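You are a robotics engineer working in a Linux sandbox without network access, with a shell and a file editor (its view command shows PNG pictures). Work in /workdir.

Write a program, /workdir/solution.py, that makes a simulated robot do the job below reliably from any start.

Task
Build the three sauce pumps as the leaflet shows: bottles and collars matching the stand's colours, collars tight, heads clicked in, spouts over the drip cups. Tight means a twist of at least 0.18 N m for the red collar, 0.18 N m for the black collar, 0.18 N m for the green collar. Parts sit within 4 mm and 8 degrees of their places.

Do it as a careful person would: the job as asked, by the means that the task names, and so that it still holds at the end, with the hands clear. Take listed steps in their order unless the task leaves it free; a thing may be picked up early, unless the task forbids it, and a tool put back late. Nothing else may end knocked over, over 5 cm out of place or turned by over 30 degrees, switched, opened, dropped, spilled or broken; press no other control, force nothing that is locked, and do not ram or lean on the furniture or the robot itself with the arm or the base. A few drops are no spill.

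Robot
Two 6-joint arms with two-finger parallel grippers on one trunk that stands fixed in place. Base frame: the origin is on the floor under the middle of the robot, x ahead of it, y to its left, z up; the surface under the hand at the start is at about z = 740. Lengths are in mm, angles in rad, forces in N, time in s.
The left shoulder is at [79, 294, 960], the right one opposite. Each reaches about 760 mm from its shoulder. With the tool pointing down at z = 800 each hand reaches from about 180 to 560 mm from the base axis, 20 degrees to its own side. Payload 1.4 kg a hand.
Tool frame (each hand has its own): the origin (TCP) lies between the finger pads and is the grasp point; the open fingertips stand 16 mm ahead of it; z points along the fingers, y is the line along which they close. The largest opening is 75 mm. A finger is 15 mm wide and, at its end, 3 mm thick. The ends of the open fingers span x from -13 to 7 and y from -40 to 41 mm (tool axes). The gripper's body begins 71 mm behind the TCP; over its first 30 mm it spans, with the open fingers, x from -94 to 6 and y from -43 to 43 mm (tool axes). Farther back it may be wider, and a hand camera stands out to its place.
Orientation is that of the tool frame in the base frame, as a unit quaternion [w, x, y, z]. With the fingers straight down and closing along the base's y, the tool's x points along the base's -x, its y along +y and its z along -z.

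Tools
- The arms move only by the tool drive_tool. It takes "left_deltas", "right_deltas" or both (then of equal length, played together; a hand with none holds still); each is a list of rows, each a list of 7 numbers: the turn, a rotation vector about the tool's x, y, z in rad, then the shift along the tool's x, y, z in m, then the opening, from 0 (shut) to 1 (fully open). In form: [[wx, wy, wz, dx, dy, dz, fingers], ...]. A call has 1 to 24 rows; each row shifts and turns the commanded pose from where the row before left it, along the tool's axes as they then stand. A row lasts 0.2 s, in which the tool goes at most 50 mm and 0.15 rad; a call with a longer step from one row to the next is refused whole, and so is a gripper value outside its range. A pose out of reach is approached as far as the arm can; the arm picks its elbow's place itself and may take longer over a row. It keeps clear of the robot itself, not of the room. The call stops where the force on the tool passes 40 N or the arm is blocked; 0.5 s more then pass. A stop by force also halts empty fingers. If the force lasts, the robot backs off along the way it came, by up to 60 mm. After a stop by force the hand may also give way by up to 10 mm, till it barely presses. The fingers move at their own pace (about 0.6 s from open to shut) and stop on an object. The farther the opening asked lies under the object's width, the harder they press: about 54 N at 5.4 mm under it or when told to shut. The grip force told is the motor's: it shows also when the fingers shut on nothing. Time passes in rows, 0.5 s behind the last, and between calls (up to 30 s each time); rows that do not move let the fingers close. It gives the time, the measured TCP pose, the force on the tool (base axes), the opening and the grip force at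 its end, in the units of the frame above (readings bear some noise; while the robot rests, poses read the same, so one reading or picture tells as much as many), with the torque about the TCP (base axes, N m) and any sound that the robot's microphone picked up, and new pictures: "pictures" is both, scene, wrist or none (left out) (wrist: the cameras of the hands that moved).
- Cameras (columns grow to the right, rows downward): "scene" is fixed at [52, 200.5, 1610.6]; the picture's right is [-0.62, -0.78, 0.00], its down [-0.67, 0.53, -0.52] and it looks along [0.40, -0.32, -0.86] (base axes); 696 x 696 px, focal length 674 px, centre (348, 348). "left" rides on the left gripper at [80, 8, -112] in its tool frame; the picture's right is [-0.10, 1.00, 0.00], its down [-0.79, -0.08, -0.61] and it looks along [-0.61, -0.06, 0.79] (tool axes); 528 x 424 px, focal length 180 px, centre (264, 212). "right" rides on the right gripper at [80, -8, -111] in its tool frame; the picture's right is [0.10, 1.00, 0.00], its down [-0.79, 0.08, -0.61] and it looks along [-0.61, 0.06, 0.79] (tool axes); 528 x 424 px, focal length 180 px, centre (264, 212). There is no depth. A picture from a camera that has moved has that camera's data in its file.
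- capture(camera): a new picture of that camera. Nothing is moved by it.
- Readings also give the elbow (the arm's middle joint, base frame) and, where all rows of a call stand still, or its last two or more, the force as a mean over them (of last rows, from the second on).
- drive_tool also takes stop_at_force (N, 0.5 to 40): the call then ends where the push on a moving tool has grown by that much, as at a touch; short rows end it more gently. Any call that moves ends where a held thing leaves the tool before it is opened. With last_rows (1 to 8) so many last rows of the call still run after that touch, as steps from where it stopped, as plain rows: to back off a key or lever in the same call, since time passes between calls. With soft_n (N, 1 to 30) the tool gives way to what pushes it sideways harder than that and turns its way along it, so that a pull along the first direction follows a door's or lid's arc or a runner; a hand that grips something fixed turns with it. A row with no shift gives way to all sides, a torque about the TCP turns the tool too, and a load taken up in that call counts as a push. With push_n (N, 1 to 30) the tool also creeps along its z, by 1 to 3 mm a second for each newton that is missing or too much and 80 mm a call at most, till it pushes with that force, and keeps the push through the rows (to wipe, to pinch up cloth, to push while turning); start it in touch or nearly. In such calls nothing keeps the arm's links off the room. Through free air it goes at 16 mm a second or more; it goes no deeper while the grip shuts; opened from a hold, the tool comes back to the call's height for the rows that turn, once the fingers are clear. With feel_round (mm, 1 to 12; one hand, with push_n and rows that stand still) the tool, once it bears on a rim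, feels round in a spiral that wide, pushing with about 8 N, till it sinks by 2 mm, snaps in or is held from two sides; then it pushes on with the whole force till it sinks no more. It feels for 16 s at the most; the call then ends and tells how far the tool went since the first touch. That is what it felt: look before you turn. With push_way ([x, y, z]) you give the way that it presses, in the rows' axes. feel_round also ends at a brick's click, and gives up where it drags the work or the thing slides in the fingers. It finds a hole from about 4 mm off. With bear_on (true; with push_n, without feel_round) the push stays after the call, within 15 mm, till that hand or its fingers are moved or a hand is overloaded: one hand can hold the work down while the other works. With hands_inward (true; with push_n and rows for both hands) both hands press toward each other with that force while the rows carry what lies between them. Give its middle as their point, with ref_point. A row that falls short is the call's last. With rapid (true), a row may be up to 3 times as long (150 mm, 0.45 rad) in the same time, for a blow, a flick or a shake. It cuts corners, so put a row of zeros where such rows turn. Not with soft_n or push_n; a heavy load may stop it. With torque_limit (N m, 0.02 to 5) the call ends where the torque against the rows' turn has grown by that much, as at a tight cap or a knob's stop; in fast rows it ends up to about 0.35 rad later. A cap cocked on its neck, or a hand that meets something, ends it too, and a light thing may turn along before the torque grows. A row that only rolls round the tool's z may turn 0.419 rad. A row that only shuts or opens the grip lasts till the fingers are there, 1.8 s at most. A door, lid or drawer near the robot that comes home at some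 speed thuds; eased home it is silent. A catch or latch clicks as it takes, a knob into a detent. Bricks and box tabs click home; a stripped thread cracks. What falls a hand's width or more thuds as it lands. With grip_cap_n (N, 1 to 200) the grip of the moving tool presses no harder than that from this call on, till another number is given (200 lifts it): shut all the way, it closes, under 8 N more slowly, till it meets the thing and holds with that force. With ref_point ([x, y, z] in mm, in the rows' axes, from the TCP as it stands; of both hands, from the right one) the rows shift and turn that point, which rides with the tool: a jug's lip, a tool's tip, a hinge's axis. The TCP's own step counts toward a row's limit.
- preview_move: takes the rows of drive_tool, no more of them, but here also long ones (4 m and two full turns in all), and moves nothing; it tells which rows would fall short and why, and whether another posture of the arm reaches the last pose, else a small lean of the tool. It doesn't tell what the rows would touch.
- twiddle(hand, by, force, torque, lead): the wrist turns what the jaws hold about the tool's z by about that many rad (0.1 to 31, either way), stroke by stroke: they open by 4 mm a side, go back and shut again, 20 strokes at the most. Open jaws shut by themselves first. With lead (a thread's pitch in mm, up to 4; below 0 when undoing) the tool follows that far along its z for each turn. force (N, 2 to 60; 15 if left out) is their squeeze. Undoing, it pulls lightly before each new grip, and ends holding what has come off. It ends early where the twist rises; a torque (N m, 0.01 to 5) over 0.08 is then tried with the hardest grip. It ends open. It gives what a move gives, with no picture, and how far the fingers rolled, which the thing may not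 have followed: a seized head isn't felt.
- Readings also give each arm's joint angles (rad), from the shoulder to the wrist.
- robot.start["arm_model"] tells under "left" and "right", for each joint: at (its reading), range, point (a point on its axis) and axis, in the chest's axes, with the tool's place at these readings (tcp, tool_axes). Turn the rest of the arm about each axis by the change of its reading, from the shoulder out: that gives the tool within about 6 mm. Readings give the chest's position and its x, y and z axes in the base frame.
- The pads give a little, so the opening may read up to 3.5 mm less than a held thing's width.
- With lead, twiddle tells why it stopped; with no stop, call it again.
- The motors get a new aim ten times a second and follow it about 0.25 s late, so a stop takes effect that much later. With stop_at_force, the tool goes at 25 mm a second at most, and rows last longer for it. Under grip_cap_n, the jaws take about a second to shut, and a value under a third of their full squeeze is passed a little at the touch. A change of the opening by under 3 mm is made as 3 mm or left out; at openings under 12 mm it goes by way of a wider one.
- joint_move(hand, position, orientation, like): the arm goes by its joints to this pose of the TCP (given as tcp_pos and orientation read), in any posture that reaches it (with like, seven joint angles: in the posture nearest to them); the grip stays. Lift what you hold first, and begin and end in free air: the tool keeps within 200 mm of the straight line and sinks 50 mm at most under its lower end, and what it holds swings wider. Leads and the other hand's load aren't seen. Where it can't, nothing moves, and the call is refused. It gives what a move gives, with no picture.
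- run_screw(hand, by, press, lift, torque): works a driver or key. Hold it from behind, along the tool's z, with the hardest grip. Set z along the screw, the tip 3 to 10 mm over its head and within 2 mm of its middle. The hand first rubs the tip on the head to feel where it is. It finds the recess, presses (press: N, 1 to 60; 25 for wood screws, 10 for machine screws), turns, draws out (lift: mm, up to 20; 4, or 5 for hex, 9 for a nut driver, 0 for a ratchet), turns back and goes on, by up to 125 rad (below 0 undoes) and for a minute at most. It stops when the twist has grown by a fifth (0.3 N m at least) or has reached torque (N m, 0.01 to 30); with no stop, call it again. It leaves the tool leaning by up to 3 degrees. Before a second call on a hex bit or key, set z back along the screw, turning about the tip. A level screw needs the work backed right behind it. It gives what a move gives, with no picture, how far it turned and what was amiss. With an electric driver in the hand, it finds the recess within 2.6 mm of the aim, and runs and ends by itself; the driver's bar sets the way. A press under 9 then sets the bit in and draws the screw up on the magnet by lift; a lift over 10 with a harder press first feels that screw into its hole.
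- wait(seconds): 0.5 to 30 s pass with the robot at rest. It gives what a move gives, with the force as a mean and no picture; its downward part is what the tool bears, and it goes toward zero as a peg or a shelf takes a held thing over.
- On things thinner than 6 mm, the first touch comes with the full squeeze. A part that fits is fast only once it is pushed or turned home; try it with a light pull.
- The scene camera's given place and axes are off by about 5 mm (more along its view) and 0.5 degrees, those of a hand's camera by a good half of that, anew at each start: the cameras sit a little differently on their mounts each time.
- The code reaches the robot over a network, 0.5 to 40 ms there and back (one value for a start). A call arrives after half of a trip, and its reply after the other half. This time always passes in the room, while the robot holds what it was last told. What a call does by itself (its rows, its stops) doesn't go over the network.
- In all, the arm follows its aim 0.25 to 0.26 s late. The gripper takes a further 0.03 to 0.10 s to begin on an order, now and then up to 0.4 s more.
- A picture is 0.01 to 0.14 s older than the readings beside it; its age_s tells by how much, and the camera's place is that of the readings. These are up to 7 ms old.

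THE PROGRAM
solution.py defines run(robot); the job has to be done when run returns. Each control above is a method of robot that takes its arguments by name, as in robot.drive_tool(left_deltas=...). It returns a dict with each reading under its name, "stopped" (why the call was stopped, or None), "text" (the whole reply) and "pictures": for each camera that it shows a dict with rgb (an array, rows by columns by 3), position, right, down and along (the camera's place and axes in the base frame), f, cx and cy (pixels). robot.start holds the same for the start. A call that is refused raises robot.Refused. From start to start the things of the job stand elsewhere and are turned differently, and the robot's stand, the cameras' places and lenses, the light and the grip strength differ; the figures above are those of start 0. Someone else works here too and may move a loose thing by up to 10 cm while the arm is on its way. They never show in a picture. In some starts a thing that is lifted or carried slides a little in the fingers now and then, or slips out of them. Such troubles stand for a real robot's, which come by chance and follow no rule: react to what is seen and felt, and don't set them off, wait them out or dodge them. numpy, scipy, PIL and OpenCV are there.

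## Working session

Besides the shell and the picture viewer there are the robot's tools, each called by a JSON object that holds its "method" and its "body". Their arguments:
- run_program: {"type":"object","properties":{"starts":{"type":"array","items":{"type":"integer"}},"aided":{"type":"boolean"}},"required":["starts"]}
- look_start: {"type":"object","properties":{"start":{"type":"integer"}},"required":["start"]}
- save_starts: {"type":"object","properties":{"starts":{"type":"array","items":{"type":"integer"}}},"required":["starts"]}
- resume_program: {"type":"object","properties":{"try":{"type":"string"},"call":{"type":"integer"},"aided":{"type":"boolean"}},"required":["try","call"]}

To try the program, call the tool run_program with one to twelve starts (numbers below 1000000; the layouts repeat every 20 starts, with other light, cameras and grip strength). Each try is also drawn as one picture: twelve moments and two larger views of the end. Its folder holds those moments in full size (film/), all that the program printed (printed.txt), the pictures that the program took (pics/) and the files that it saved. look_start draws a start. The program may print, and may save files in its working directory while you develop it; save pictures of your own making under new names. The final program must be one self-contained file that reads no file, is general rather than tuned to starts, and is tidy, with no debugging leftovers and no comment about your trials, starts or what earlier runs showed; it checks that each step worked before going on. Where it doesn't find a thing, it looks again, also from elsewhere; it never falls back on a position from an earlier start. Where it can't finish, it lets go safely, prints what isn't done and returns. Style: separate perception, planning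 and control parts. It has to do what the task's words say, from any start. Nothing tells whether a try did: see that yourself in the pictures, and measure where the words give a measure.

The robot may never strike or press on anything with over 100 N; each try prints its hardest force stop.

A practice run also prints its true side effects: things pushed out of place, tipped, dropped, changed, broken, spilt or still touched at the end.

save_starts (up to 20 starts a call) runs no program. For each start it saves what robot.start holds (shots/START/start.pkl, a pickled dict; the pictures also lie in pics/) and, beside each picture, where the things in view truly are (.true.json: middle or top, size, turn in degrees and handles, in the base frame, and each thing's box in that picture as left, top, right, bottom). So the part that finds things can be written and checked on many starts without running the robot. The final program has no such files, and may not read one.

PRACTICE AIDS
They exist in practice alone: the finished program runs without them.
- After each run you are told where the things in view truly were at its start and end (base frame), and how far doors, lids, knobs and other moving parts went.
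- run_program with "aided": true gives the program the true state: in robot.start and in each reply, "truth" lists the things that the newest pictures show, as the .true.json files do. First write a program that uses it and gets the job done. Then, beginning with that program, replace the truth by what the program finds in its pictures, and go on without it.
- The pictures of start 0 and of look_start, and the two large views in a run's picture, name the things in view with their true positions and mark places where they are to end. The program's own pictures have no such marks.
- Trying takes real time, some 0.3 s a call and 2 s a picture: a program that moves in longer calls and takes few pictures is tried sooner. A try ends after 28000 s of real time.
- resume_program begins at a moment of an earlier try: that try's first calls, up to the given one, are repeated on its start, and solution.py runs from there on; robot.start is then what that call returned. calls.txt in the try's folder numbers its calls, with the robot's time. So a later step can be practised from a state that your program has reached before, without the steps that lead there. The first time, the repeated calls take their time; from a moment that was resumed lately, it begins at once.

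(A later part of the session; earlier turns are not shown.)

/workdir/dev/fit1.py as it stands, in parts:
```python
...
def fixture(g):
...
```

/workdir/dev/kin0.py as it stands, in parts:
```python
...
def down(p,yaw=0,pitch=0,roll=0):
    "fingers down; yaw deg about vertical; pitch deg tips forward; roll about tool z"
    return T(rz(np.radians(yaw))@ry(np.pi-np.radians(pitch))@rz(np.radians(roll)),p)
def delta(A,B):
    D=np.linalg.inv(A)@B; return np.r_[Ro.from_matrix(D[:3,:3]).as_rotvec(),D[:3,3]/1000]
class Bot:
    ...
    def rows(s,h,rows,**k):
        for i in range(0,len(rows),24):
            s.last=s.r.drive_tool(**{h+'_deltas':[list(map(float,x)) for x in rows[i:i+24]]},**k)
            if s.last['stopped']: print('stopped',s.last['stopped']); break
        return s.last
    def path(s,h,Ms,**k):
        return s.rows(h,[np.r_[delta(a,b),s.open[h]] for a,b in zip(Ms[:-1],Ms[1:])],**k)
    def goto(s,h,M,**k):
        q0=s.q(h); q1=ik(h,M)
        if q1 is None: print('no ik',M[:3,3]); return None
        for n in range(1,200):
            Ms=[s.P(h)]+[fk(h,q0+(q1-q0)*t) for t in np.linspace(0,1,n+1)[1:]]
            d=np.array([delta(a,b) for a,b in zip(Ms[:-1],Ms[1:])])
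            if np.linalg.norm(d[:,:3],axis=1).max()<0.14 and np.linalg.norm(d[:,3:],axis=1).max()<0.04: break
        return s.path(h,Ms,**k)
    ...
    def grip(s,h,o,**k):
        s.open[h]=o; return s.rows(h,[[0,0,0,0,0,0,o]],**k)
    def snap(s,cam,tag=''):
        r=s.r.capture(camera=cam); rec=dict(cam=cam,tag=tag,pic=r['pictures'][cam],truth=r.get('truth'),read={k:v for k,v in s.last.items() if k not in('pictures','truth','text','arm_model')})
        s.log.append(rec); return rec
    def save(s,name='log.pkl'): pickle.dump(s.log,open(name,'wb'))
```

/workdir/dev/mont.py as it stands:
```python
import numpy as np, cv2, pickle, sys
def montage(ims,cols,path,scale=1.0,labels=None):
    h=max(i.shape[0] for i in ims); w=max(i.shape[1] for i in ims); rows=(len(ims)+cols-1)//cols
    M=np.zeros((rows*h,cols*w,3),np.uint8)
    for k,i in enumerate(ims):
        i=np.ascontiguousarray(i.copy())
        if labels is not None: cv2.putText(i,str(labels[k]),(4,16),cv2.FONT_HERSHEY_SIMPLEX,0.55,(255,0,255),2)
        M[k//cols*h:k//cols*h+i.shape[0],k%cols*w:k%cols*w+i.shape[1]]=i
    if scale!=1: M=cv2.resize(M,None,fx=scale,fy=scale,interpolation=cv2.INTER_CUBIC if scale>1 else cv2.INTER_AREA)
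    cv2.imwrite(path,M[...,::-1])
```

View /tmp/a.png

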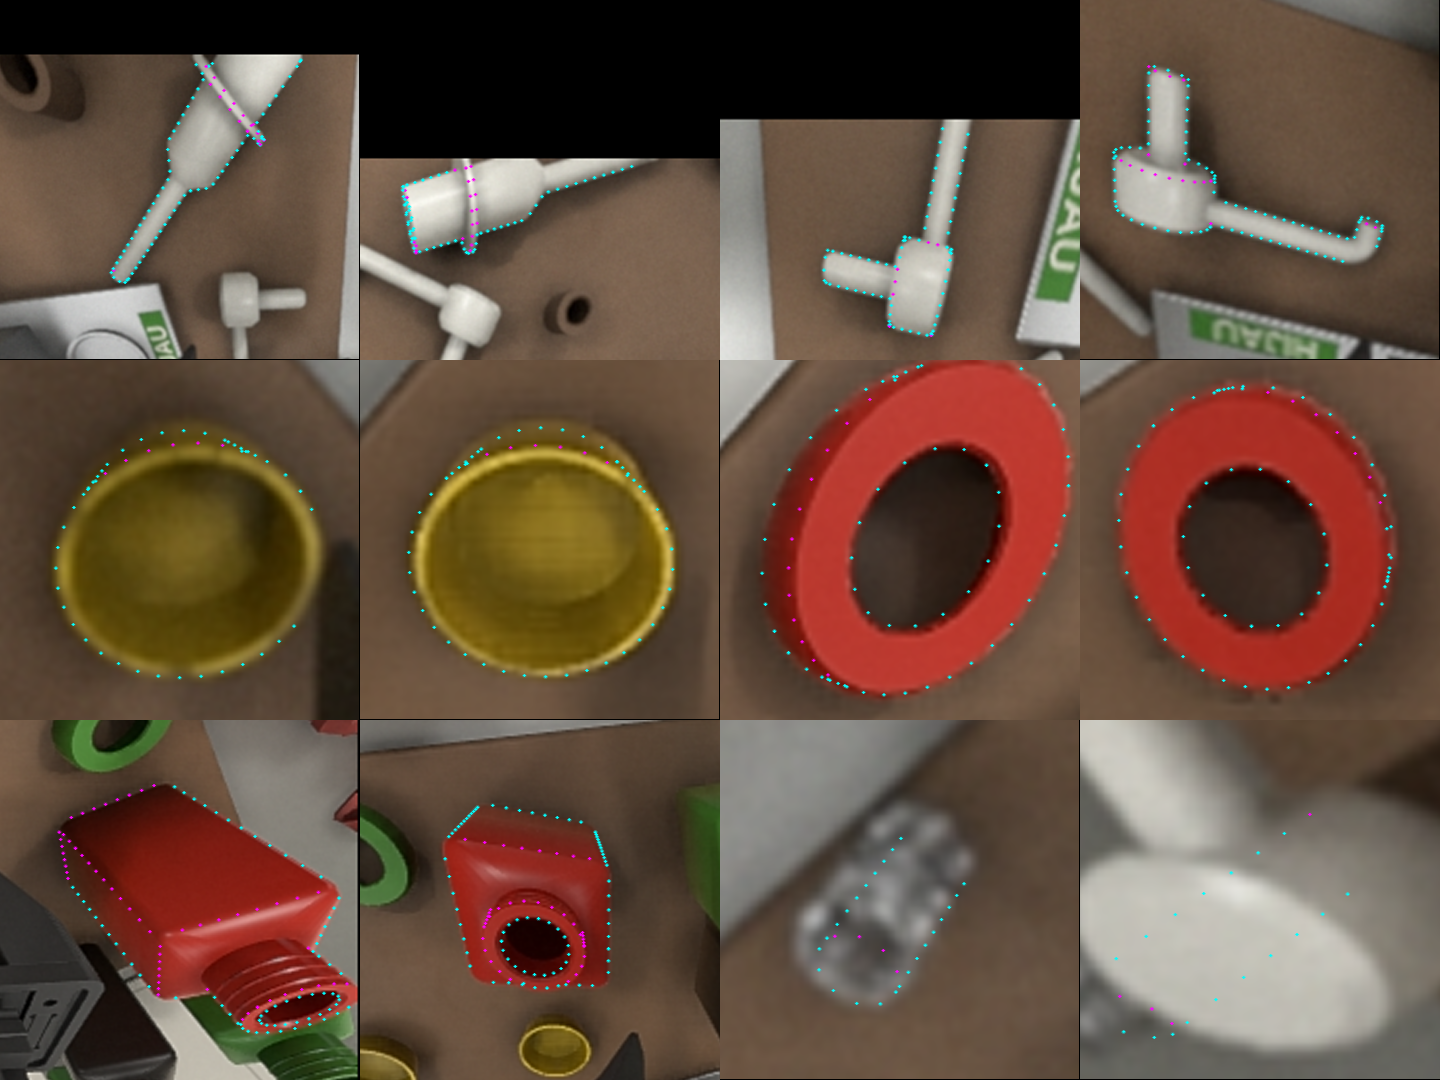

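```bash
cd /workdir
cat > solution.py <<'E'
import sys; sys.path.insert(0,'/workdir/dev')
from kin0 import *
np.set_printoptions(precision=2,suppress=True,linewidth=200)
def run(robot):
    b=Bot(robot); out=open('out.txt','w')
    def P(*a): print(*a,file=out,flush=True)
    b.goto('left',down([330,60,900],-60,0,0)); b.goto('left',down([380,40,900],-70,35,0))
    h='right'
    for p,yaw,pitch,roll in [([400,-200,800],10,0,0),([400,-200,800],10,0,90),([400,-200,800],10,0,-90),([400,-200,800],10,0,45),([430,-200,830],10,60,0)]:
        if b.goto(h,down(p,yaw,pitch,roll)):
            for o in(1,0):
                b.grip(h,o); b.snap('right'); b.snap('left')
            b.snap('scene')
    b.grip(h,1)
    b.goto('left',down([300,150,950],-20,0,0))
    b.goto(h,down([400,-200,820],10,0,0)); b.snap(h)
    for k in range(2):
        b.rows(h,[[0,0,0,0,0,0,1]]); P('zero',b.P(h)[:3,3])
    for ax in range(3):
        for d in[1,1,1,-1,-1,-1,0.4,0.4,0.4,-3,3]:
            A=b.P(h); row=np.zeros(7); row[6]=1; row[3+ax]=d/1000; b.rows(h,[row]); e=delta(A,b.P(h)); P(ax,d,e[3:]*1000,e[:3]*57.3,b.last['right_wrist_force'],b.last['time'])
            if ax==0: b.snap(h,'small')
    for ax in range(3):
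        for d in[1,1,-1,-1]:
            A=b.P(h); row=np.zeros(7); row[6]=1; row[ax]=d/57.3; b.rows(h,[row]); e=delta(A,b.P(h)); P('rot',ax,d,e[3:]*1000,e[:3]*57.3)
    b.grip(h,0); b.goto(h,down([390,-170,790],10,0,0)); b.snap(h)
    for F in(3,8):
        r=b.rows(h,[[0,0,0,0,0,0.003,0]]*14,stop_at_force=F); P(r['stopped'],b.P(h)[:3,3],r['right_wrist_force'],r['time']); b.snap(h,'touch')
        for k in range(2): r=b.rows(h,[[0,0,0,0,0,0,0]]*2); P(b.P(h)[:3,3],r['right_wrist_force'])
        for k in range(5): r=b.rows(h,[[0,0,0,0,0,0.002,0]]); P('push',b.P(h)[:3,3],r['right_wrist_force'],r['stopped'])
        b.snap(h,'push')
        r=b.rows(h,[[0,0,0,0,0,-0.01,0]]*2); P('up',b.P(h)[:3,3],r['right_wrist_force'])
    b.save()
E
```

```text
(no output)
```

{"method": "run_program", "body": {"starts": [0]}}

```text
start 0: the program ran to its end; ended at 91 s after 129 calls; force stops 0; side effects: none; picture: runs/004_start0/film.png
truly, at the start (base frame, mm): red bottle middle [504.0, 114.0, 802.0], turned 72.0 degrees; pump tube middle [582.0, -368.0, 765.0], turned 13.0 degrees; spring middle [673.0, -444.0, 758.0], turned 175.0 degrees; drip cup middle [320.0, -197.0, 756.0], turned 167.0 degrees; black bottle middle [608.0, 36.0, 802.0], turned 72.0 degrees; pump tube middle [410.0, -356.0, 762.0], turned -51.0 degrees; spring middle [672.0, -324.0, 747.0], turned -90.0 degrees; drip cup middle [469.0, 10.0, 760.0], turned 178.0 degrees; green bottle middle [610.0, 115.0, 802.0], turned -90.0 degrees; pump tube middle [615.0, -500.0, 816.0], turned -90.0 degrees; spring middle [471.0, -542.0, 768.0], turned -133.0 degrees; drip cup middle [365.0, 26.0, 760.0], turned -90.0 degrees; red collar middle [359.0, 131.0, 758.0], turned -92.0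 degrees; pump head middle [377.0, -428.0, 760.0], turned -178.0 degrees; black collar middle [301.0, -17.0, 748.0], turned 26.0 degrees; pump head middle [383.0, -271.0, 760.0], turned 85.0 degrees
truly, at the end (base frame, mm): red bottle middle [504.0, 114.0, 802.0], turned 72.0 degrees; pump tube middle [584.0, -368.0, 765.0], turned 13.0 degrees; spring middle [673.0, -444.0, 758.0], turned 175.0 degrees; drip cup middle [319.0, -197.0, 756.0], turned 167.0 degrees; black bottle middle [608.0, 36.0, 802.0], turned 72.0 degrees; pump tube middle [409.0, -355.0, 762.0], turned -51.0 degrees; spring middle [672.0, -324.0, 747.0], turned -90.0 degrees; drip cup middle [469.0, 10.0, 760.0], turned 178.0 degrees; green bottle middle [610.0, 115.0, 802.0], turned -90.0 degrees; pump tube middle [615.0, -500.0, 816.0], turned -90.0 degrees; drip cup middle [365.0, 26.0, 760.0], turned -90.0 degrees; red collar middle [359.0, 131.0, 758.0], turned -92.0 degrees; pump head middle [377.0, -428.0, 760.0], turned -178.0 degrees; black collar middle [301.0, -17.0, 748.0], turned 26.0 degrees; pump head middle [383.0, -271.0, 760.0], turned 85.0 degrees; green collar middle [430.0, 136.0, 758.0], turned -90.0 degrees
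stopped stopped in row 1 (right hand): the force on the tool changed by as much as was asked; the commanded pose now lies on the row's line, as far along as the tool got
stopped stopped in row 14 (right hand): the force on the tool changed by as much as was asked; the commanded pose now lies on the row's line, as far along as the tool got
```

```bash
cd /workdir; ls; ls src dev runs; cat runs/004_start0/out.txt | head -150
```

```text
dev
pics
runs
shots
solution.py
src
start0
dev:
__pycache__
fit0.py
fit1.py
g1.pkl
g2.pkl
g3.pkl
g4.pkl
kin0.py
mont.py

runs:
002_start0
003_start0
004_start0

src:
a_geometry.py
zero [ 401.4 -200.4  820.3]
zero [ 401.4 -200.4  820.3]
0 1 [ 1.07 -0.31  0.1 ] [0.1  0.12 0.11] [7.6, 2.4, -2.2] 39.9
0 1 [1.51 0.07 0.8 ] [-0.01  0.11 -0.  ] [3.3, 0.7, -0.9] 40.6
0 1 [ 0.98 -0.33 -0.3 ] [-0.01  0.11 -0.  ] [2.5, 1.1, -1.5] 41.4
0 -1 [ 0. -0.  0.] [-0.  0.  0.] [2.6, 2.0, -0.2] 42.1
0 -1 [-1.56  0.23 -0.41] [ 0.02 -0.23  0.  ] [-0.1, 1.1, 0.1] 42.8
0 -1 [-0.35  0.24 -0.  ] [-0.1  -0.12 -0.  ] [-2.8, 0.2, 0.4] 43.6
0 0.4 [-0.  -0.  -0.1] [0. 0. 0.] [-2.8, 0.4, 0.5] 44.3
0 0.4 [-0.1  -0.02  0.  ] [0. 0. 0.] [-2.2, -0.9, 0.3] 45.0
0 0.4 [-0. -0.  0.] [0. 0. 0.] [-2.7, -0.4, 0.3] 45.8
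0 -3 [-2.5   0.36  0.  ] [ 0.02 -0.23 -0.  ] [-3.5, -1.3, 0.3] 46.5
0 3 [ 3.68 -0.66  0.09] [ 0.08  0.35 -0.  ] [5.2, 1.9, -1.0] 47.3
1 1 [-0.13  0.18  0.4 ] [ 0. -0. -0.] [2.2, 1.1, -0.3] 48.0
1 1 [0.53 1.01 0.5 ] [ 0. -0. -0.] [2.7, -0.3, -0.5] 48.7
1 1 [-0.46  1.44 -0.  ] [ 0. -0. -0.] [-0.9, -0.3, 1.3] 49.4
1 -1 [-0.22 -1.06  0.  ] [-0.11 -0.01  0.11] [-2.4, -0.2, -0.2] 50.1
1 -1 [ 0.   0.  -0.1] [0.11 0.01 0.  ] [-0.8, -0.3, -0.5] 50.9
1 -1 [-0.56 -1.42 -0.5 ] [-0.11 -0.01  0.11] [-1.9, 0.0, -0.2] 51.6
1 0.4 [-0.56  0.31 -0.  ] [ 0.01 -0.11  0.  ] [-3.6, -0.9, 0.0] 52.3
1 0.4 [ 0. -0.  0.] [ 0.  0. -0.] [-3.1, -1.9, 1.5] 53.0
1 0.4 [0.42 0.48 0.  ] [ 0.    0.   -0.11] [1.3, 0.0, 0.1] 53.7
1 -3 [-0.27 -2.49  0.3 ] [0.   0.   0.11] [-2.5, -1.2, -0.2] 54.5
1 3 [-0.1   2.32 -0.3 ] [ 0.    0.   -0.11] [-2.1, -2.6, 0.5] 55.2
2 1 [0.03 0.41 0.8 ] [ 0.    0.   -0.11] [-2.1, -0.1, 0.8] 55.9
2 1 [ 0.66 -0.29  1.6 ] [0.   0.   0.11] [-1.3, -0.2, 2.7] 56.6
2 1 [ 0.12 -0.08  0.  ] [0. 0. 0.] [0.1, -0.7, 1.4] 57.3
2 -1 [0. 0. 0.] [0. 0. 0.] [0.2, -0.7, 1.4] 58.0
2 -1 [-0.35  0.24 -0.9 ] [ 0.    0.   -0.11] [-0.4, 0.0, -1.1] 58.8
2 -1 [ 0.07 -0.39 -0.1 ] [0.   0.   0.11] [0.5, 0.1, -1.4] 59.5
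2 0.4 [-0.1  -0.02  0.  ] [0. 0. 0.] [0.0, 0.5, -1.1] 60.2
2 0.4 [-0.72  0.07 -0.2 ] [ 0.01 -0.11 -0.  ] [-4.2, -0.7, 1.2] 60.9
2 0.4 [ 0.26  0.25 -0.  ] [-0.01  0.11 -0.11] [1.5, 0.4, 1.6] 61.6
2 -3 [ 0.25 -0.26 -1.6 ] [-0.01  0.11  0.11] [0.1, -0.6, -2.1] 62.3
2 3 [-0.27  0.36  1.3 ] [ 0.01 -0.11  0.  ] [1.2, 0.6, 0.5] 63.0
rot 0 1 [ 0.16  0.23 -0.3 ] [ 0.57  0.05 -0.11]
rot 0 1 [0.13 0.44 0.7 ] [ 1.39 -0.11 -0.23]
rot 0 -1 [ 0.13 -0.66  0.72] [-0.7   0.18  0.57]
rot 0 -1 [ 0.15 -0.27  0.41] [-0.81  0.05  0.11]
rot 1 1 [-1.08  0.41 -1.31] [-0.18  0.79 -0.46]
rot 1 1 [0.07 0.12 0.5 ] [ 0.04  0.81 -0.  ]
rot 1 -1 [ 0.72 -0.07  0.22] [-0.19 -0.48  0.11]
rot 1 -1 [0.66 0.22 0.61] [-0.   -1.27 -0.11]
rot 2 1 [-0.51  0.01 -0.6 ] [-0.11 -0.01  0.92]
rot 2 1 [ 0.54 -0.22  0.3 ] [-0.01  0.11  0.91]
rot 2 -1 [-1.3  -0.09 -1.3 ] [ 0.01 -0.11 -0.46]
rot 2 -1 [-0.21  0.68  0.1 ] [ 0.01 -0.11 -1.04]
stopped in row 1 (right hand): the force on the tool changed by as much as was asked; the commanded pose now lies on the row's line, as far along as the tool got [ 388.2 -170.2  791.8] [-1.6, -0.3, -0.1] 74.4
[ 388.2 -170.1  791.8] [-2.4, -1.1, -0.3]
[ 388.3 -170.1  791.8] [-1.9, -0.6, -0.3]
push [ 388.4 -170.   790.6] [-1.1, -1.1, 2.5] None
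push [ 388.7 -169.9  788.6] [-0.3, 0.1, 0.4] None
push [ 388.8 -169.6  786.5] [-1.2, -0.3, 1.2] None
push [ 389.  -169.4  784.3] [-6.0, -2.3, 1.9] None
push [ 389.3 -169.7  782.1] [-1.2, -0.2, 1.5] None
up [ 388.7 -170.5  800.3] [0.8, 0.7, -2.3]
stopped in row 14 (right hand): the force on the tool changed by as much as was asked; the commanded pose now lies on the row's line, as far along as the tool got [ 388.2 -169.4  765.6] [-2.1, -2.2, 1.6] 84.1
[ 387.9 -169.5  765.7] [1.5, 0.8, 1.0]
[ 387.9 -169.5  765.7] [2.1, 1.0, 0.4]
push [ 388.2 -169.9  765.1] [3.5, 1.8, 3.3] None
push [ 388.5 -170.3  764.8] [-2.7, -0.6, 6.9] None
push [ 388.5 -170.1  764.4] [1.4, 0.8, 10.0] None
push [ 388.3 -170.6  763.6] [-1.7, -0.4, 13.2] None
push [ 388.2 -169.9  763.3] [-0.8, -0.7, 16.0] None
up [ 388.3 -170.   774.4] [0.6, -0.9, -3.4]
```

```bash
cd /workdir; cat solution.py; cat dev/kin0.py; cat src/a_geometry.py
```

```text
import sys; sys.path.insert(0,'/workdir/dev')
from kin0 import *
np.set_printoptions(precision=2,suppress=True,linewidth=200)
def run(robot):
    b=Bot(robot); out=open('out.txt','w')
    def P(*a): print(*a,file=out,flush=True)
    b.goto('left',down([330,60,900],-60,0,0)); b.goto('left',down([380,40,900],-70,35,0))
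    h='right'
    for p,yaw,pitch,roll in [([400,-200,800],10,0,0),([400,-200,800],10,0,90),([400,-200,800],10,0,-90),([400,-200,800],10,0,45),([430,-200,830],10,60,0)]:
        if b.goto(h,down(p,yaw,pitch,roll)):
            for o in(1,0):
                b.grip(h,o); b.snap('right'); b.snap('left')
            b.snap('scene')
    b.grip(h,1)
    b.goto('left',down([300,150,950],-20,0,0))
    b.goto(h,down([400,-200,820],10,0,0)); b.snap(h)
    for k in range(2):
        b.rows(h,[[0,0,0,0,0,0,1]]); P('zero',b.P(h)[:3,3])
    for ax in range(3):
        for d in[1,1,1,-1,-1,-1,0.4,0.4,0.4,-3,3]:
            A=b.P(h); row=np.zeros(7); row[6]=1; row[3+ax]=d/1000; b.rows(h,[row]); e=delta(A,b.P(h)); P(ax,d,e[3:]*1000,e[:3]*57.3,b.last['right_wrist_force'],b.last['time'])
            if ax==0: b.snap(h,'small')
    for ax in range(3):
        for d in[1,1,-1,-1]:
            A=b.P(h); row=np.zeros(7); row[6]=1; row[ax]=d/57.3; b.rows(h,[row]); e=delta(A,b.P(h)); P('rot',ax,d,e[3:]*1000,e[:3]*57.3)
    b.grip(h,0); b.goto(h,down([390,-170,790],10,0,0)); b.snap(h)
    for F in(3,8):
        r=b.rows(h,[[0,0,0,0,0,0.003,0]]*14,stop_at_force=F); P(r['stopped'],b.P(h)[:3,3],r['right_wrist_force'],r['time']); b.snap(h,'touch')
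        for k in range(2): r=b.rows(h,[[0,0,0,0,0,0,0]]*2); P(b.P(h)[:3,3],r['right_wrist_force'])
        for k in range(5): r=b.rows(h,[[0,0,0,0,0,0.002,0]]); P('push',b.P(h)[:3,3],r['right_wrist_force'],r['stopped'])
        b.snap(h,'push')
        r=b.rows(h,[[0,0,0,0,0,-0.01,0]]*2); P('up',b.P(h)[:3,3],r['right_wrist_force'])
    b.save()
import numpy as np, pickle, os
from scipy.spatial.transform import Rotation as Ro
SIGN={'left':-1.0,'right':1.0}
LO=np.array([-2.583,-1.536,0.035,-1.536,0.035,-2.059]); HI=np.array([3.019,2.059,3.054,1.536,3.107,2.059])
L1,L2,L3,DEL=264.0,252.25,74.0,np.arctan2(60,245)
WT=np.array([-44.0,0,-166.29])
def rx(a): c,s=np.cos(a),np.sin(a); return np.array([[1,0,0],[0,c,-s],[0,s,c]])
def ry(a): c,s=np.cos(a),np.sin(a); return np.array([[c,0,s],[0,1,0],[-s,0,c]])
def rz(a): c,s=np.cos(a),np.sin(a); return np.array([[c,-s,0],[s,c,0],[0,0,1]])
def T(R,p):
    M=np.eye(4); M[:3,:3]=R; M[:3,3]=p; return M
def fk(h,q):
    s=SIGN[h]; F=rz(s*q[0]); a1=q[1]; a2=q[1]+q[2]-DEL; a3=q[1]+q[2]+q[3]
    W=np.array([60,-300*s,960])+F@np.array([20+L1*np.sin(a1)+L2*np.sin(a2)+L3*np.sin(a3),0,L1*np.cos(a1)+L2*np.cos(a2)+L3*np.cos(a3)])
    R=F@ry(a3)@rx(s*(q[4]-np.pi/2))@rz(s*q[5])
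    return T(R,W-R@WT)
def ik(h,M):
    s=SIGN[h]; R=M[:3,:3]; W=M[:3,3]+R@WT-np.array([60,-300*s,960])
    az=np.arctan2(W[1],W[0]); A=rz(-az)@R
    b=np.arcsin(-A[1,2]); th=np.arctan2(A[0,2],A[2,2]); c=np.arctan2(A[1,0],A[1,1])
    if th<-np.pi/2+0.5: th+=2*np.pi
    r=np.hypot(W[0],W[1])-20-L3*np.sin(th); z=W[2]-L3*np.cos(th); d=np.hypot(r,z)
    cb=(d*d-L1*L1-L2*L2)/(2*L1*L2)
    if abs(cb)>0.995: return None
    bend=np.arccos(cb); a1=np.arctan2(r,z)-np.arctan2(L2*np.sin(bend),L1+L2*np.cos(bend))
    q=np.array([s*az,a1,bend+DEL,th-a1-bend-DEL,s*b+np.pi/2,s*c])
    if np.any(q<LO+0.02) or np.any(q>HI-0.02): return None
    return q
def pose(r,h):
    o=r[h+'_orientation']; return T(Ro.from_quat([o[1],o[2],o[3],o[0]]).as_matrix(),r[h+'_tcp_pos'])
def joints(r,h):
    q=r[h+'_joint angles']; return np.array([q[0],q[1],q[3],q[4],q[5],q[6]])
def down(p,yaw=0,pitch=0,roll=0):
    "fingers down; yaw deg about vertical; pitch deg tips forward; roll about tool z"
    return T(rz(np.radians(yaw))@ry(np.pi-np.radians(pitch))@rz(np.radians(roll)),p)
def delta(A,B):
    D=np.linalg.inv(A)@B; return np.r_[Ro.from_matrix(D[:3,:3]).as_rotvec(),D[:3,3]/1000]
class Bot:
    def __init__(s,robot):
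        s.r=robot; s.last=robot.start; s.open={h:min(1,robot.start[h+'_opening']/75) for h in SIGN}; s.log=[]
    def P(s,h): return pose(s.last,h)
    def q(s,h): return joints(s.last,h)
    def rows(s,h,rows,**k):
        for i in range(0,len(rows),24):
            s.last=s.r.drive_tool(**{h+'_deltas':[list(map(float,x)) for x in rows[i:i+24]]},**k)
            if s.last['stopped']: print('stopped',s.last['stopped']); break
        return s.last
    def path(s,h,Ms,**k):
        return s.rows(h,[np.r_[delta(a,b),s.open[h]] for a,b in zip(Ms[:-1],Ms[1:])],**k)
    def goto(s,h,M,**k):
        q0=s.q(h); q1=ik(h,M)
        if q1 is None: print('no ik',M[:3,3]); return None
        for n in range(1,200):
            Ms=[s.P(h)]+[fk(h,q0+(q1-q0)*t) for t in np.linspace(0,1,n+1)[1:]]
            d=np.array([delta(a,b) for a,b in zip(Ms[:-1],Ms[1:])])
            if np.linalg.norm(d[:,:3],axis=1).max()<0.14 and np.linalg.norm(d[:,3:],axis=1).max()<0.04: break
        return s.path(h,Ms,**k)
    def line(s,h,M,step=20,**k):
        A=s.P(h); d=delta(A,M); n=int(max(1,np.ceil(np.linalg.norm(d[3:])*1000/step),np.ceil(np.linalg.norm(d[:3])/0.1)))
        Ms=[A@T(Ro.from_rotvec(d[:3]*t).as_matrix(),d[3:]*1000*t) for t in np.linspace(0,1,n+1)]
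        return s.path(h,Ms,**k)
    def grip(s,h,o,**k):
        s.open[h]=o; return s.rows(h,[[0,0,0,0,0,0,o]],**k)
    def snap(s,cam,tag=''):
        r=s.r.capture(camera=cam); rec=dict(cam=cam,tag=tag,pic=r['pictures'][cam],truth=r.get('truth'),read={k:v for k,v in s.last.items() if k not in('pictures','truth','text','arm_model')})
        s.log.append(rec); return rec
    def save(s,name='log.pkl'): pickle.dump(s.log,open(name,'wb'))
"""Builds three sauce pumps in their stand, in the leaflet's order.

The file runs from the bottom layer up: geometry, models, perception, planning, control and the job itself.
Lengths are in mm, angles in rad and poses are 4 x 4 matrices in the base frame unless a name says otherwise.
"""
import itertools
from dataclasses import dataclass, field

import cv2
import numpy as np
from scipy import ndimage
from scipy.optimize import linear_sum_assignment
from scipy.spatial import ConvexHull
from scipy.spatial.transform import Rotation

# ======================================================================================================================
# Geometry
# ======================================================================================================================

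EX, EY, EZ = np.eye(3)
DEG = np.pi / 180


def unit(v):
    v = np.asarray(v, float)
    return v / np.maximum(np.linalg.norm(v, axis=-1, keepdims=True), 1e-12)


def norm(v):
    return np.linalg.norm(v, axis=-1)


def wrap(angle, period=2 * np.pi):
    return (angle + period / 2) % period - period / 2


def rot(vector):
    """Rotation matrices of rotation vectors."""
    vector = np.asarray(vector, float)
    return Rotation.from_rotvec(vector.reshape(-1, 3)).as_matrix().reshape(vector.shape[:-1] + (3, 3))


def rot_about(axis, angle):
    return rot(np.asarray(angle, float)[..., None] * axis)


def rotvec(matrix):
    return Rotation.from_matrix(matrix.reshape(-1, 3, 3)).as_rotvec().reshape(matrix.shape[:-2] + (3,))


def rot_between(a, b):
    """The shortest rotation that takes direction a to direction b."""
    axis = np.cross(a, b)
    return rot(unit(axis) * np.arctan2(norm(axis), np.dot(a, b)))


def angle_between(a, b):
    return np.arccos(np.clip(np.sum(unit(a) * unit(b), -1), -1, 1))


def frame(rotation=np.eye(3), origin=(0, 0, 0)):
    rotation, origin = np.asarray(rotation, float), np.asarray(origin, float)
    out = np.zeros(np.broadcast_shapes(rotation.shape[:-2], origin.shape[:-1]) + (4, 4))
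    out[..., :3, :3], out[..., :3, 3], out[..., 3, 3] = rotation, origin, 1
    return out


def shift(vector):
    return frame(origin=vector)


def upright(origin, yaw=0.0):
    return frame(rot_about(EZ, yaw), origin)


def axes_from(z, y):
    """Rotation whose z axis is z and whose y axis is as near to y as may be."""
    z = unit(z)
    x = unit(np.cross(y, z))
    return np.stack(np.broadcast_arrays(x, np.cross(z, x), z), -1)


def across(axis):
    return unit(np.cross(axis, EX if abs(unit(axis)[0]) < 0.9 else EY))


def inverse(pose):
    back = np.swapaxes(pose[..., :3, :3], -1, -2)
    return frame(back, -(back @ pose[..., :3, 3:])[..., 0])


def apply(pose, points):
    """Points (3,) or (n, 3) carried by one pose or by a stack of poses."""
    points = np.asarray(points, float)
    if points.ndim == 1:
        return pose[..., :3, :3] @ points + pose[..., :3, 3]
    return points @ np.swapaxes(pose[..., :3, :3], -1, -2) + pose[..., None, :3, 3]


def turned(pose, rotation, pivot):
    """The pose after a rotation, given in the outer frame, about a point."""
    return frame(rotation, pivot - rotation @ pivot) @ pose


def blend(a, b, fractions):
    """Poses on the straight way from a to b."""
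    t = np.asarray(fractions, float)[..., None]
    return frame(a[:3, :3] @ rot(t * rotvec(a[:3, :3].T @ b[:3, :3])), a[:3, 3] + t * (b[:3, 3] - a[:3, 3]))


def gap_between(a, b):
    """Distance and angle between two poses."""
    return norm(a[:3, 3] - b[:3, 3]), norm(rotvec(a[:3, :3].T @ b[:3, :3]))


def heading(direction):
    return np.arctan2(direction[..., 1], direction[..., 0])


def circle_points(centre, axis, radius, count):
    u = across(axis)
    angles = (np.arange(count)[:, None] + 0.5) * 2 * np.pi / count
    outward = np.cos(angles) * u + np.sin(angles) * np.cross(unit(axis), u)
    return np.asarray(centre, float) + radius * outward, outward


class Solid:
    """A convex piece of one material, the hull of its corners."""

    def __init__(self, corners, material):
        hull = ConvexHull(corners)
        self.material = material
        self.corners = np.asarray(corners, float)[hull.vertices]
        self.triangles = np.asarray(corners, float)[hull.simplices]
        self.planes = hull.equations[np.unique(np.round(hull.equations, 3), axis=0, return_index=True)[1]]
        self.low, self.high = self.corners.min(0), self.corners.max(0)
        self.centre = (self.low + self.high) / 2
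        self.radius = norm(self.corners - self.centre).max()

    def distance(self, points):
        """Signed distance; it is on the short side next to corners."""
        return (self.planes[:, :3] @ points.T + self.planes[:, 3:]).max(0)

    def entry(self, eye, rays, shrink):
        """Where eye + t * ray enters the solid, as t; infinite for a miss."""
        rate = self.planes[:, :3] @ rays.T + 1e-12
        t = -((self.planes[:, :3] @ eye + self.planes[:, 3])[:, None] + shrink) / rate
        enter = np.where(rate < 0, t, 0).max(0, initial=0)
        return np.where(enter < np.where(rate > 0, t, np.inf).min(0), enter, np.inf)


class Shape:
    """Solids for sight lines and clearances, and the edges that a picture shows of them.

    An edge sample is a row: point, direction, radius, slope. With a radius it stands for the two outlines of a round
    rod about that point.
    """

    def __init__(self, material):
        self.solids, self.material = [], material
        self.edges = np.zeros((0, 8))

    def of(self, material):
        """Sets the material of the solids that follow."""
        self.material = material
        return self

    def _add_edges(self, points, directions, radii=0.0, slope=0.0):
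        rows = np.zeros((len(points), 8))
        rows[:, :3], rows[:, 3:6], rows[:, 6], rows[:, 7] = points, directions, radii, slope
        self.edges = np.vstack([self.edges, rows])
        return self

    def line(self, a, b, count):
        a, b = np.asarray(a, float), np.asarray(b, float)
        return self._add_edges(a + (np.arange(count)[:, None] + 0.5) / count * (b - a), unit(b - a))

    def outline(self, corners, counts):
        for a, b, count in zip(corners, np.roll(corners, -1, 0), itertools.cycle(counts)):
            self.line(a, b, count)
        return self

    def circle(self, centre, radius, count, axis=EZ):
        points, outward = circle_points(centre, axis, radius, count)
        return self._add_edges(points, np.cross(unit(axis), outward))

    def hull(self, *corners):
        self.solids.append(Solid(np.vstack(corners), self.material))
        return self

    def box(self, low, high):
        return self.hull(list(itertools.product(*zip(low, high))))

    def rod(self, a, b, radius, end_radius=None, count=0, solid=True):
        """A round rod or cone from a to b, with count samples on its outline."""
        a, b = np.asarray(a, float), np.asarray(b, float)
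        end_radius = radius if end_radius is None else end_radius
        if solid:
            sides = 16 if max(radius, end_radius) > 13 else 12 if max(radius, end_radius) > 6 else 8
            swell = 2 / (1 + np.cos(np.pi / sides))
            self.hull(circle_points(a, b - a, radius * swell, sides)[0],
                      circle_points(b, b - a, end_radius * swell, sides)[0])
        t = (np.arange(count) + 0.5) / max(count, 1)
        return self._add_edges(a + t[:, None] * (b - a), unit(b - a), radius + t * (end_radius - radius),
                               (end_radius - radius) / norm(b - a))

    def finish(self):
        self.corners = np.vstack([s.corners for s in self.solids])
        self.centre = (self.corners.min(0) + self.corners.max(0)) / 2
        self.radius = norm(self.corners - self.centre).max()
        self.centres = np.array([s.centre for s in self.solids])
        self.radii = np.array([s.radius for s in self.solids])
        return self

    def skin(self, step):
        """Points about step apart on the surface."""
        found = []
        for solid in self.solids:
            for a, b, c in solid.triangles:
                count = int(np.ceil(2 * max(norm(b - a), norm(c - a), norm(c - b)) / step))
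                i, j = np.nonzero(np.add.outer(np.arange(count + 1), np.arange(count + 1)) <= count)
                found.append(a + np.outer(i / count, b - a) + np.outer(j / count, c - a))
        points = np.vstack([self.corners] + found)
        points = points[np.min([s.distance(points) for s in self.solids], 0) > -0.2]
        return points[np.sort(np.unique(np.floor(points / step), axis=0, return_index=True)[1])]

    def distance(self, points, reach):
        """Signed distance of points in the shape's frame, cut off at reach."""
        out = np.full(len(points), float(reach))
        for solid in self.solids:
            near = np.flatnonzero(((points > solid.low - reach) & (points < solid.high + reach)).all(-1))
            if len(near):
                out[near] = np.minimum(out[near], solid.distance(points[near]))
        return out

    def entry(self, eye, rays, shrink):
        """Where each ray from the eye first meets the shape, as a multiple of the ray, and the material there."""
        depth, material = np.full(len(rays), np.inf), np.zeros(len(rays), int)
        offsets = self.centres - eye
        along = offsets @ unit(rays).T
        passes = (along ** 2 > (np.sum(offsets ** 2, -1) - self.radii ** 2)[:, None]) & (along > -self.radii[:, None])
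        for k in np.flatnonzero(passes.any(1)):
            near = np.flatnonzero(passes[k])
            t = self.solids[k].entry(eye, rays[near], shrink[near])
            closer = t < depth[near]
            depth[near[closer]], material[near[closer]] = t[closer], self.solids[k].material
        return depth, material


@dataclass(eq=False)
class Body:
    shape: Shape
    pose: np.ndarray

    @property
    def middle(self):
        return apply(self.pose, self.shape.centre)

    def distance(self, points, reach):
        return self.shape.distance(apply(inverse(self.pose), points), reach)


def first_hits(bodies, eye, rays, shrink=0.0):
    """For each ray from the eye: the multiple of it at which it first meets a body, the material and the body."""
    depth, material, which = np.full(len(rays), np.inf), np.zeros(len(rays), int), np.full(len(rays), -1)
    directions, shrink = unit(rays), np.broadcast_to(shrink, len(rays))
    for k, body in enumerate(bodies):
        offset = body.middle - eye
        along = directions @ offset
        near = np.flatnonzero((offset @ offset - along ** 2 < body.shape.radius ** 2) & (along > -body.shape.radius))
        if len(near):
            turn = body.pose[:3, :3]
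            t, met = body.shape.entry((eye - body.pose[:3, 3]) @ turn, rays[near] @ turn, shrink[near])
            closer = t < depth[near]
            depth[near[closer]], material[near[closer]], which[near[closer]] = t[closer], met[closer], k
    return depth, material, which
```

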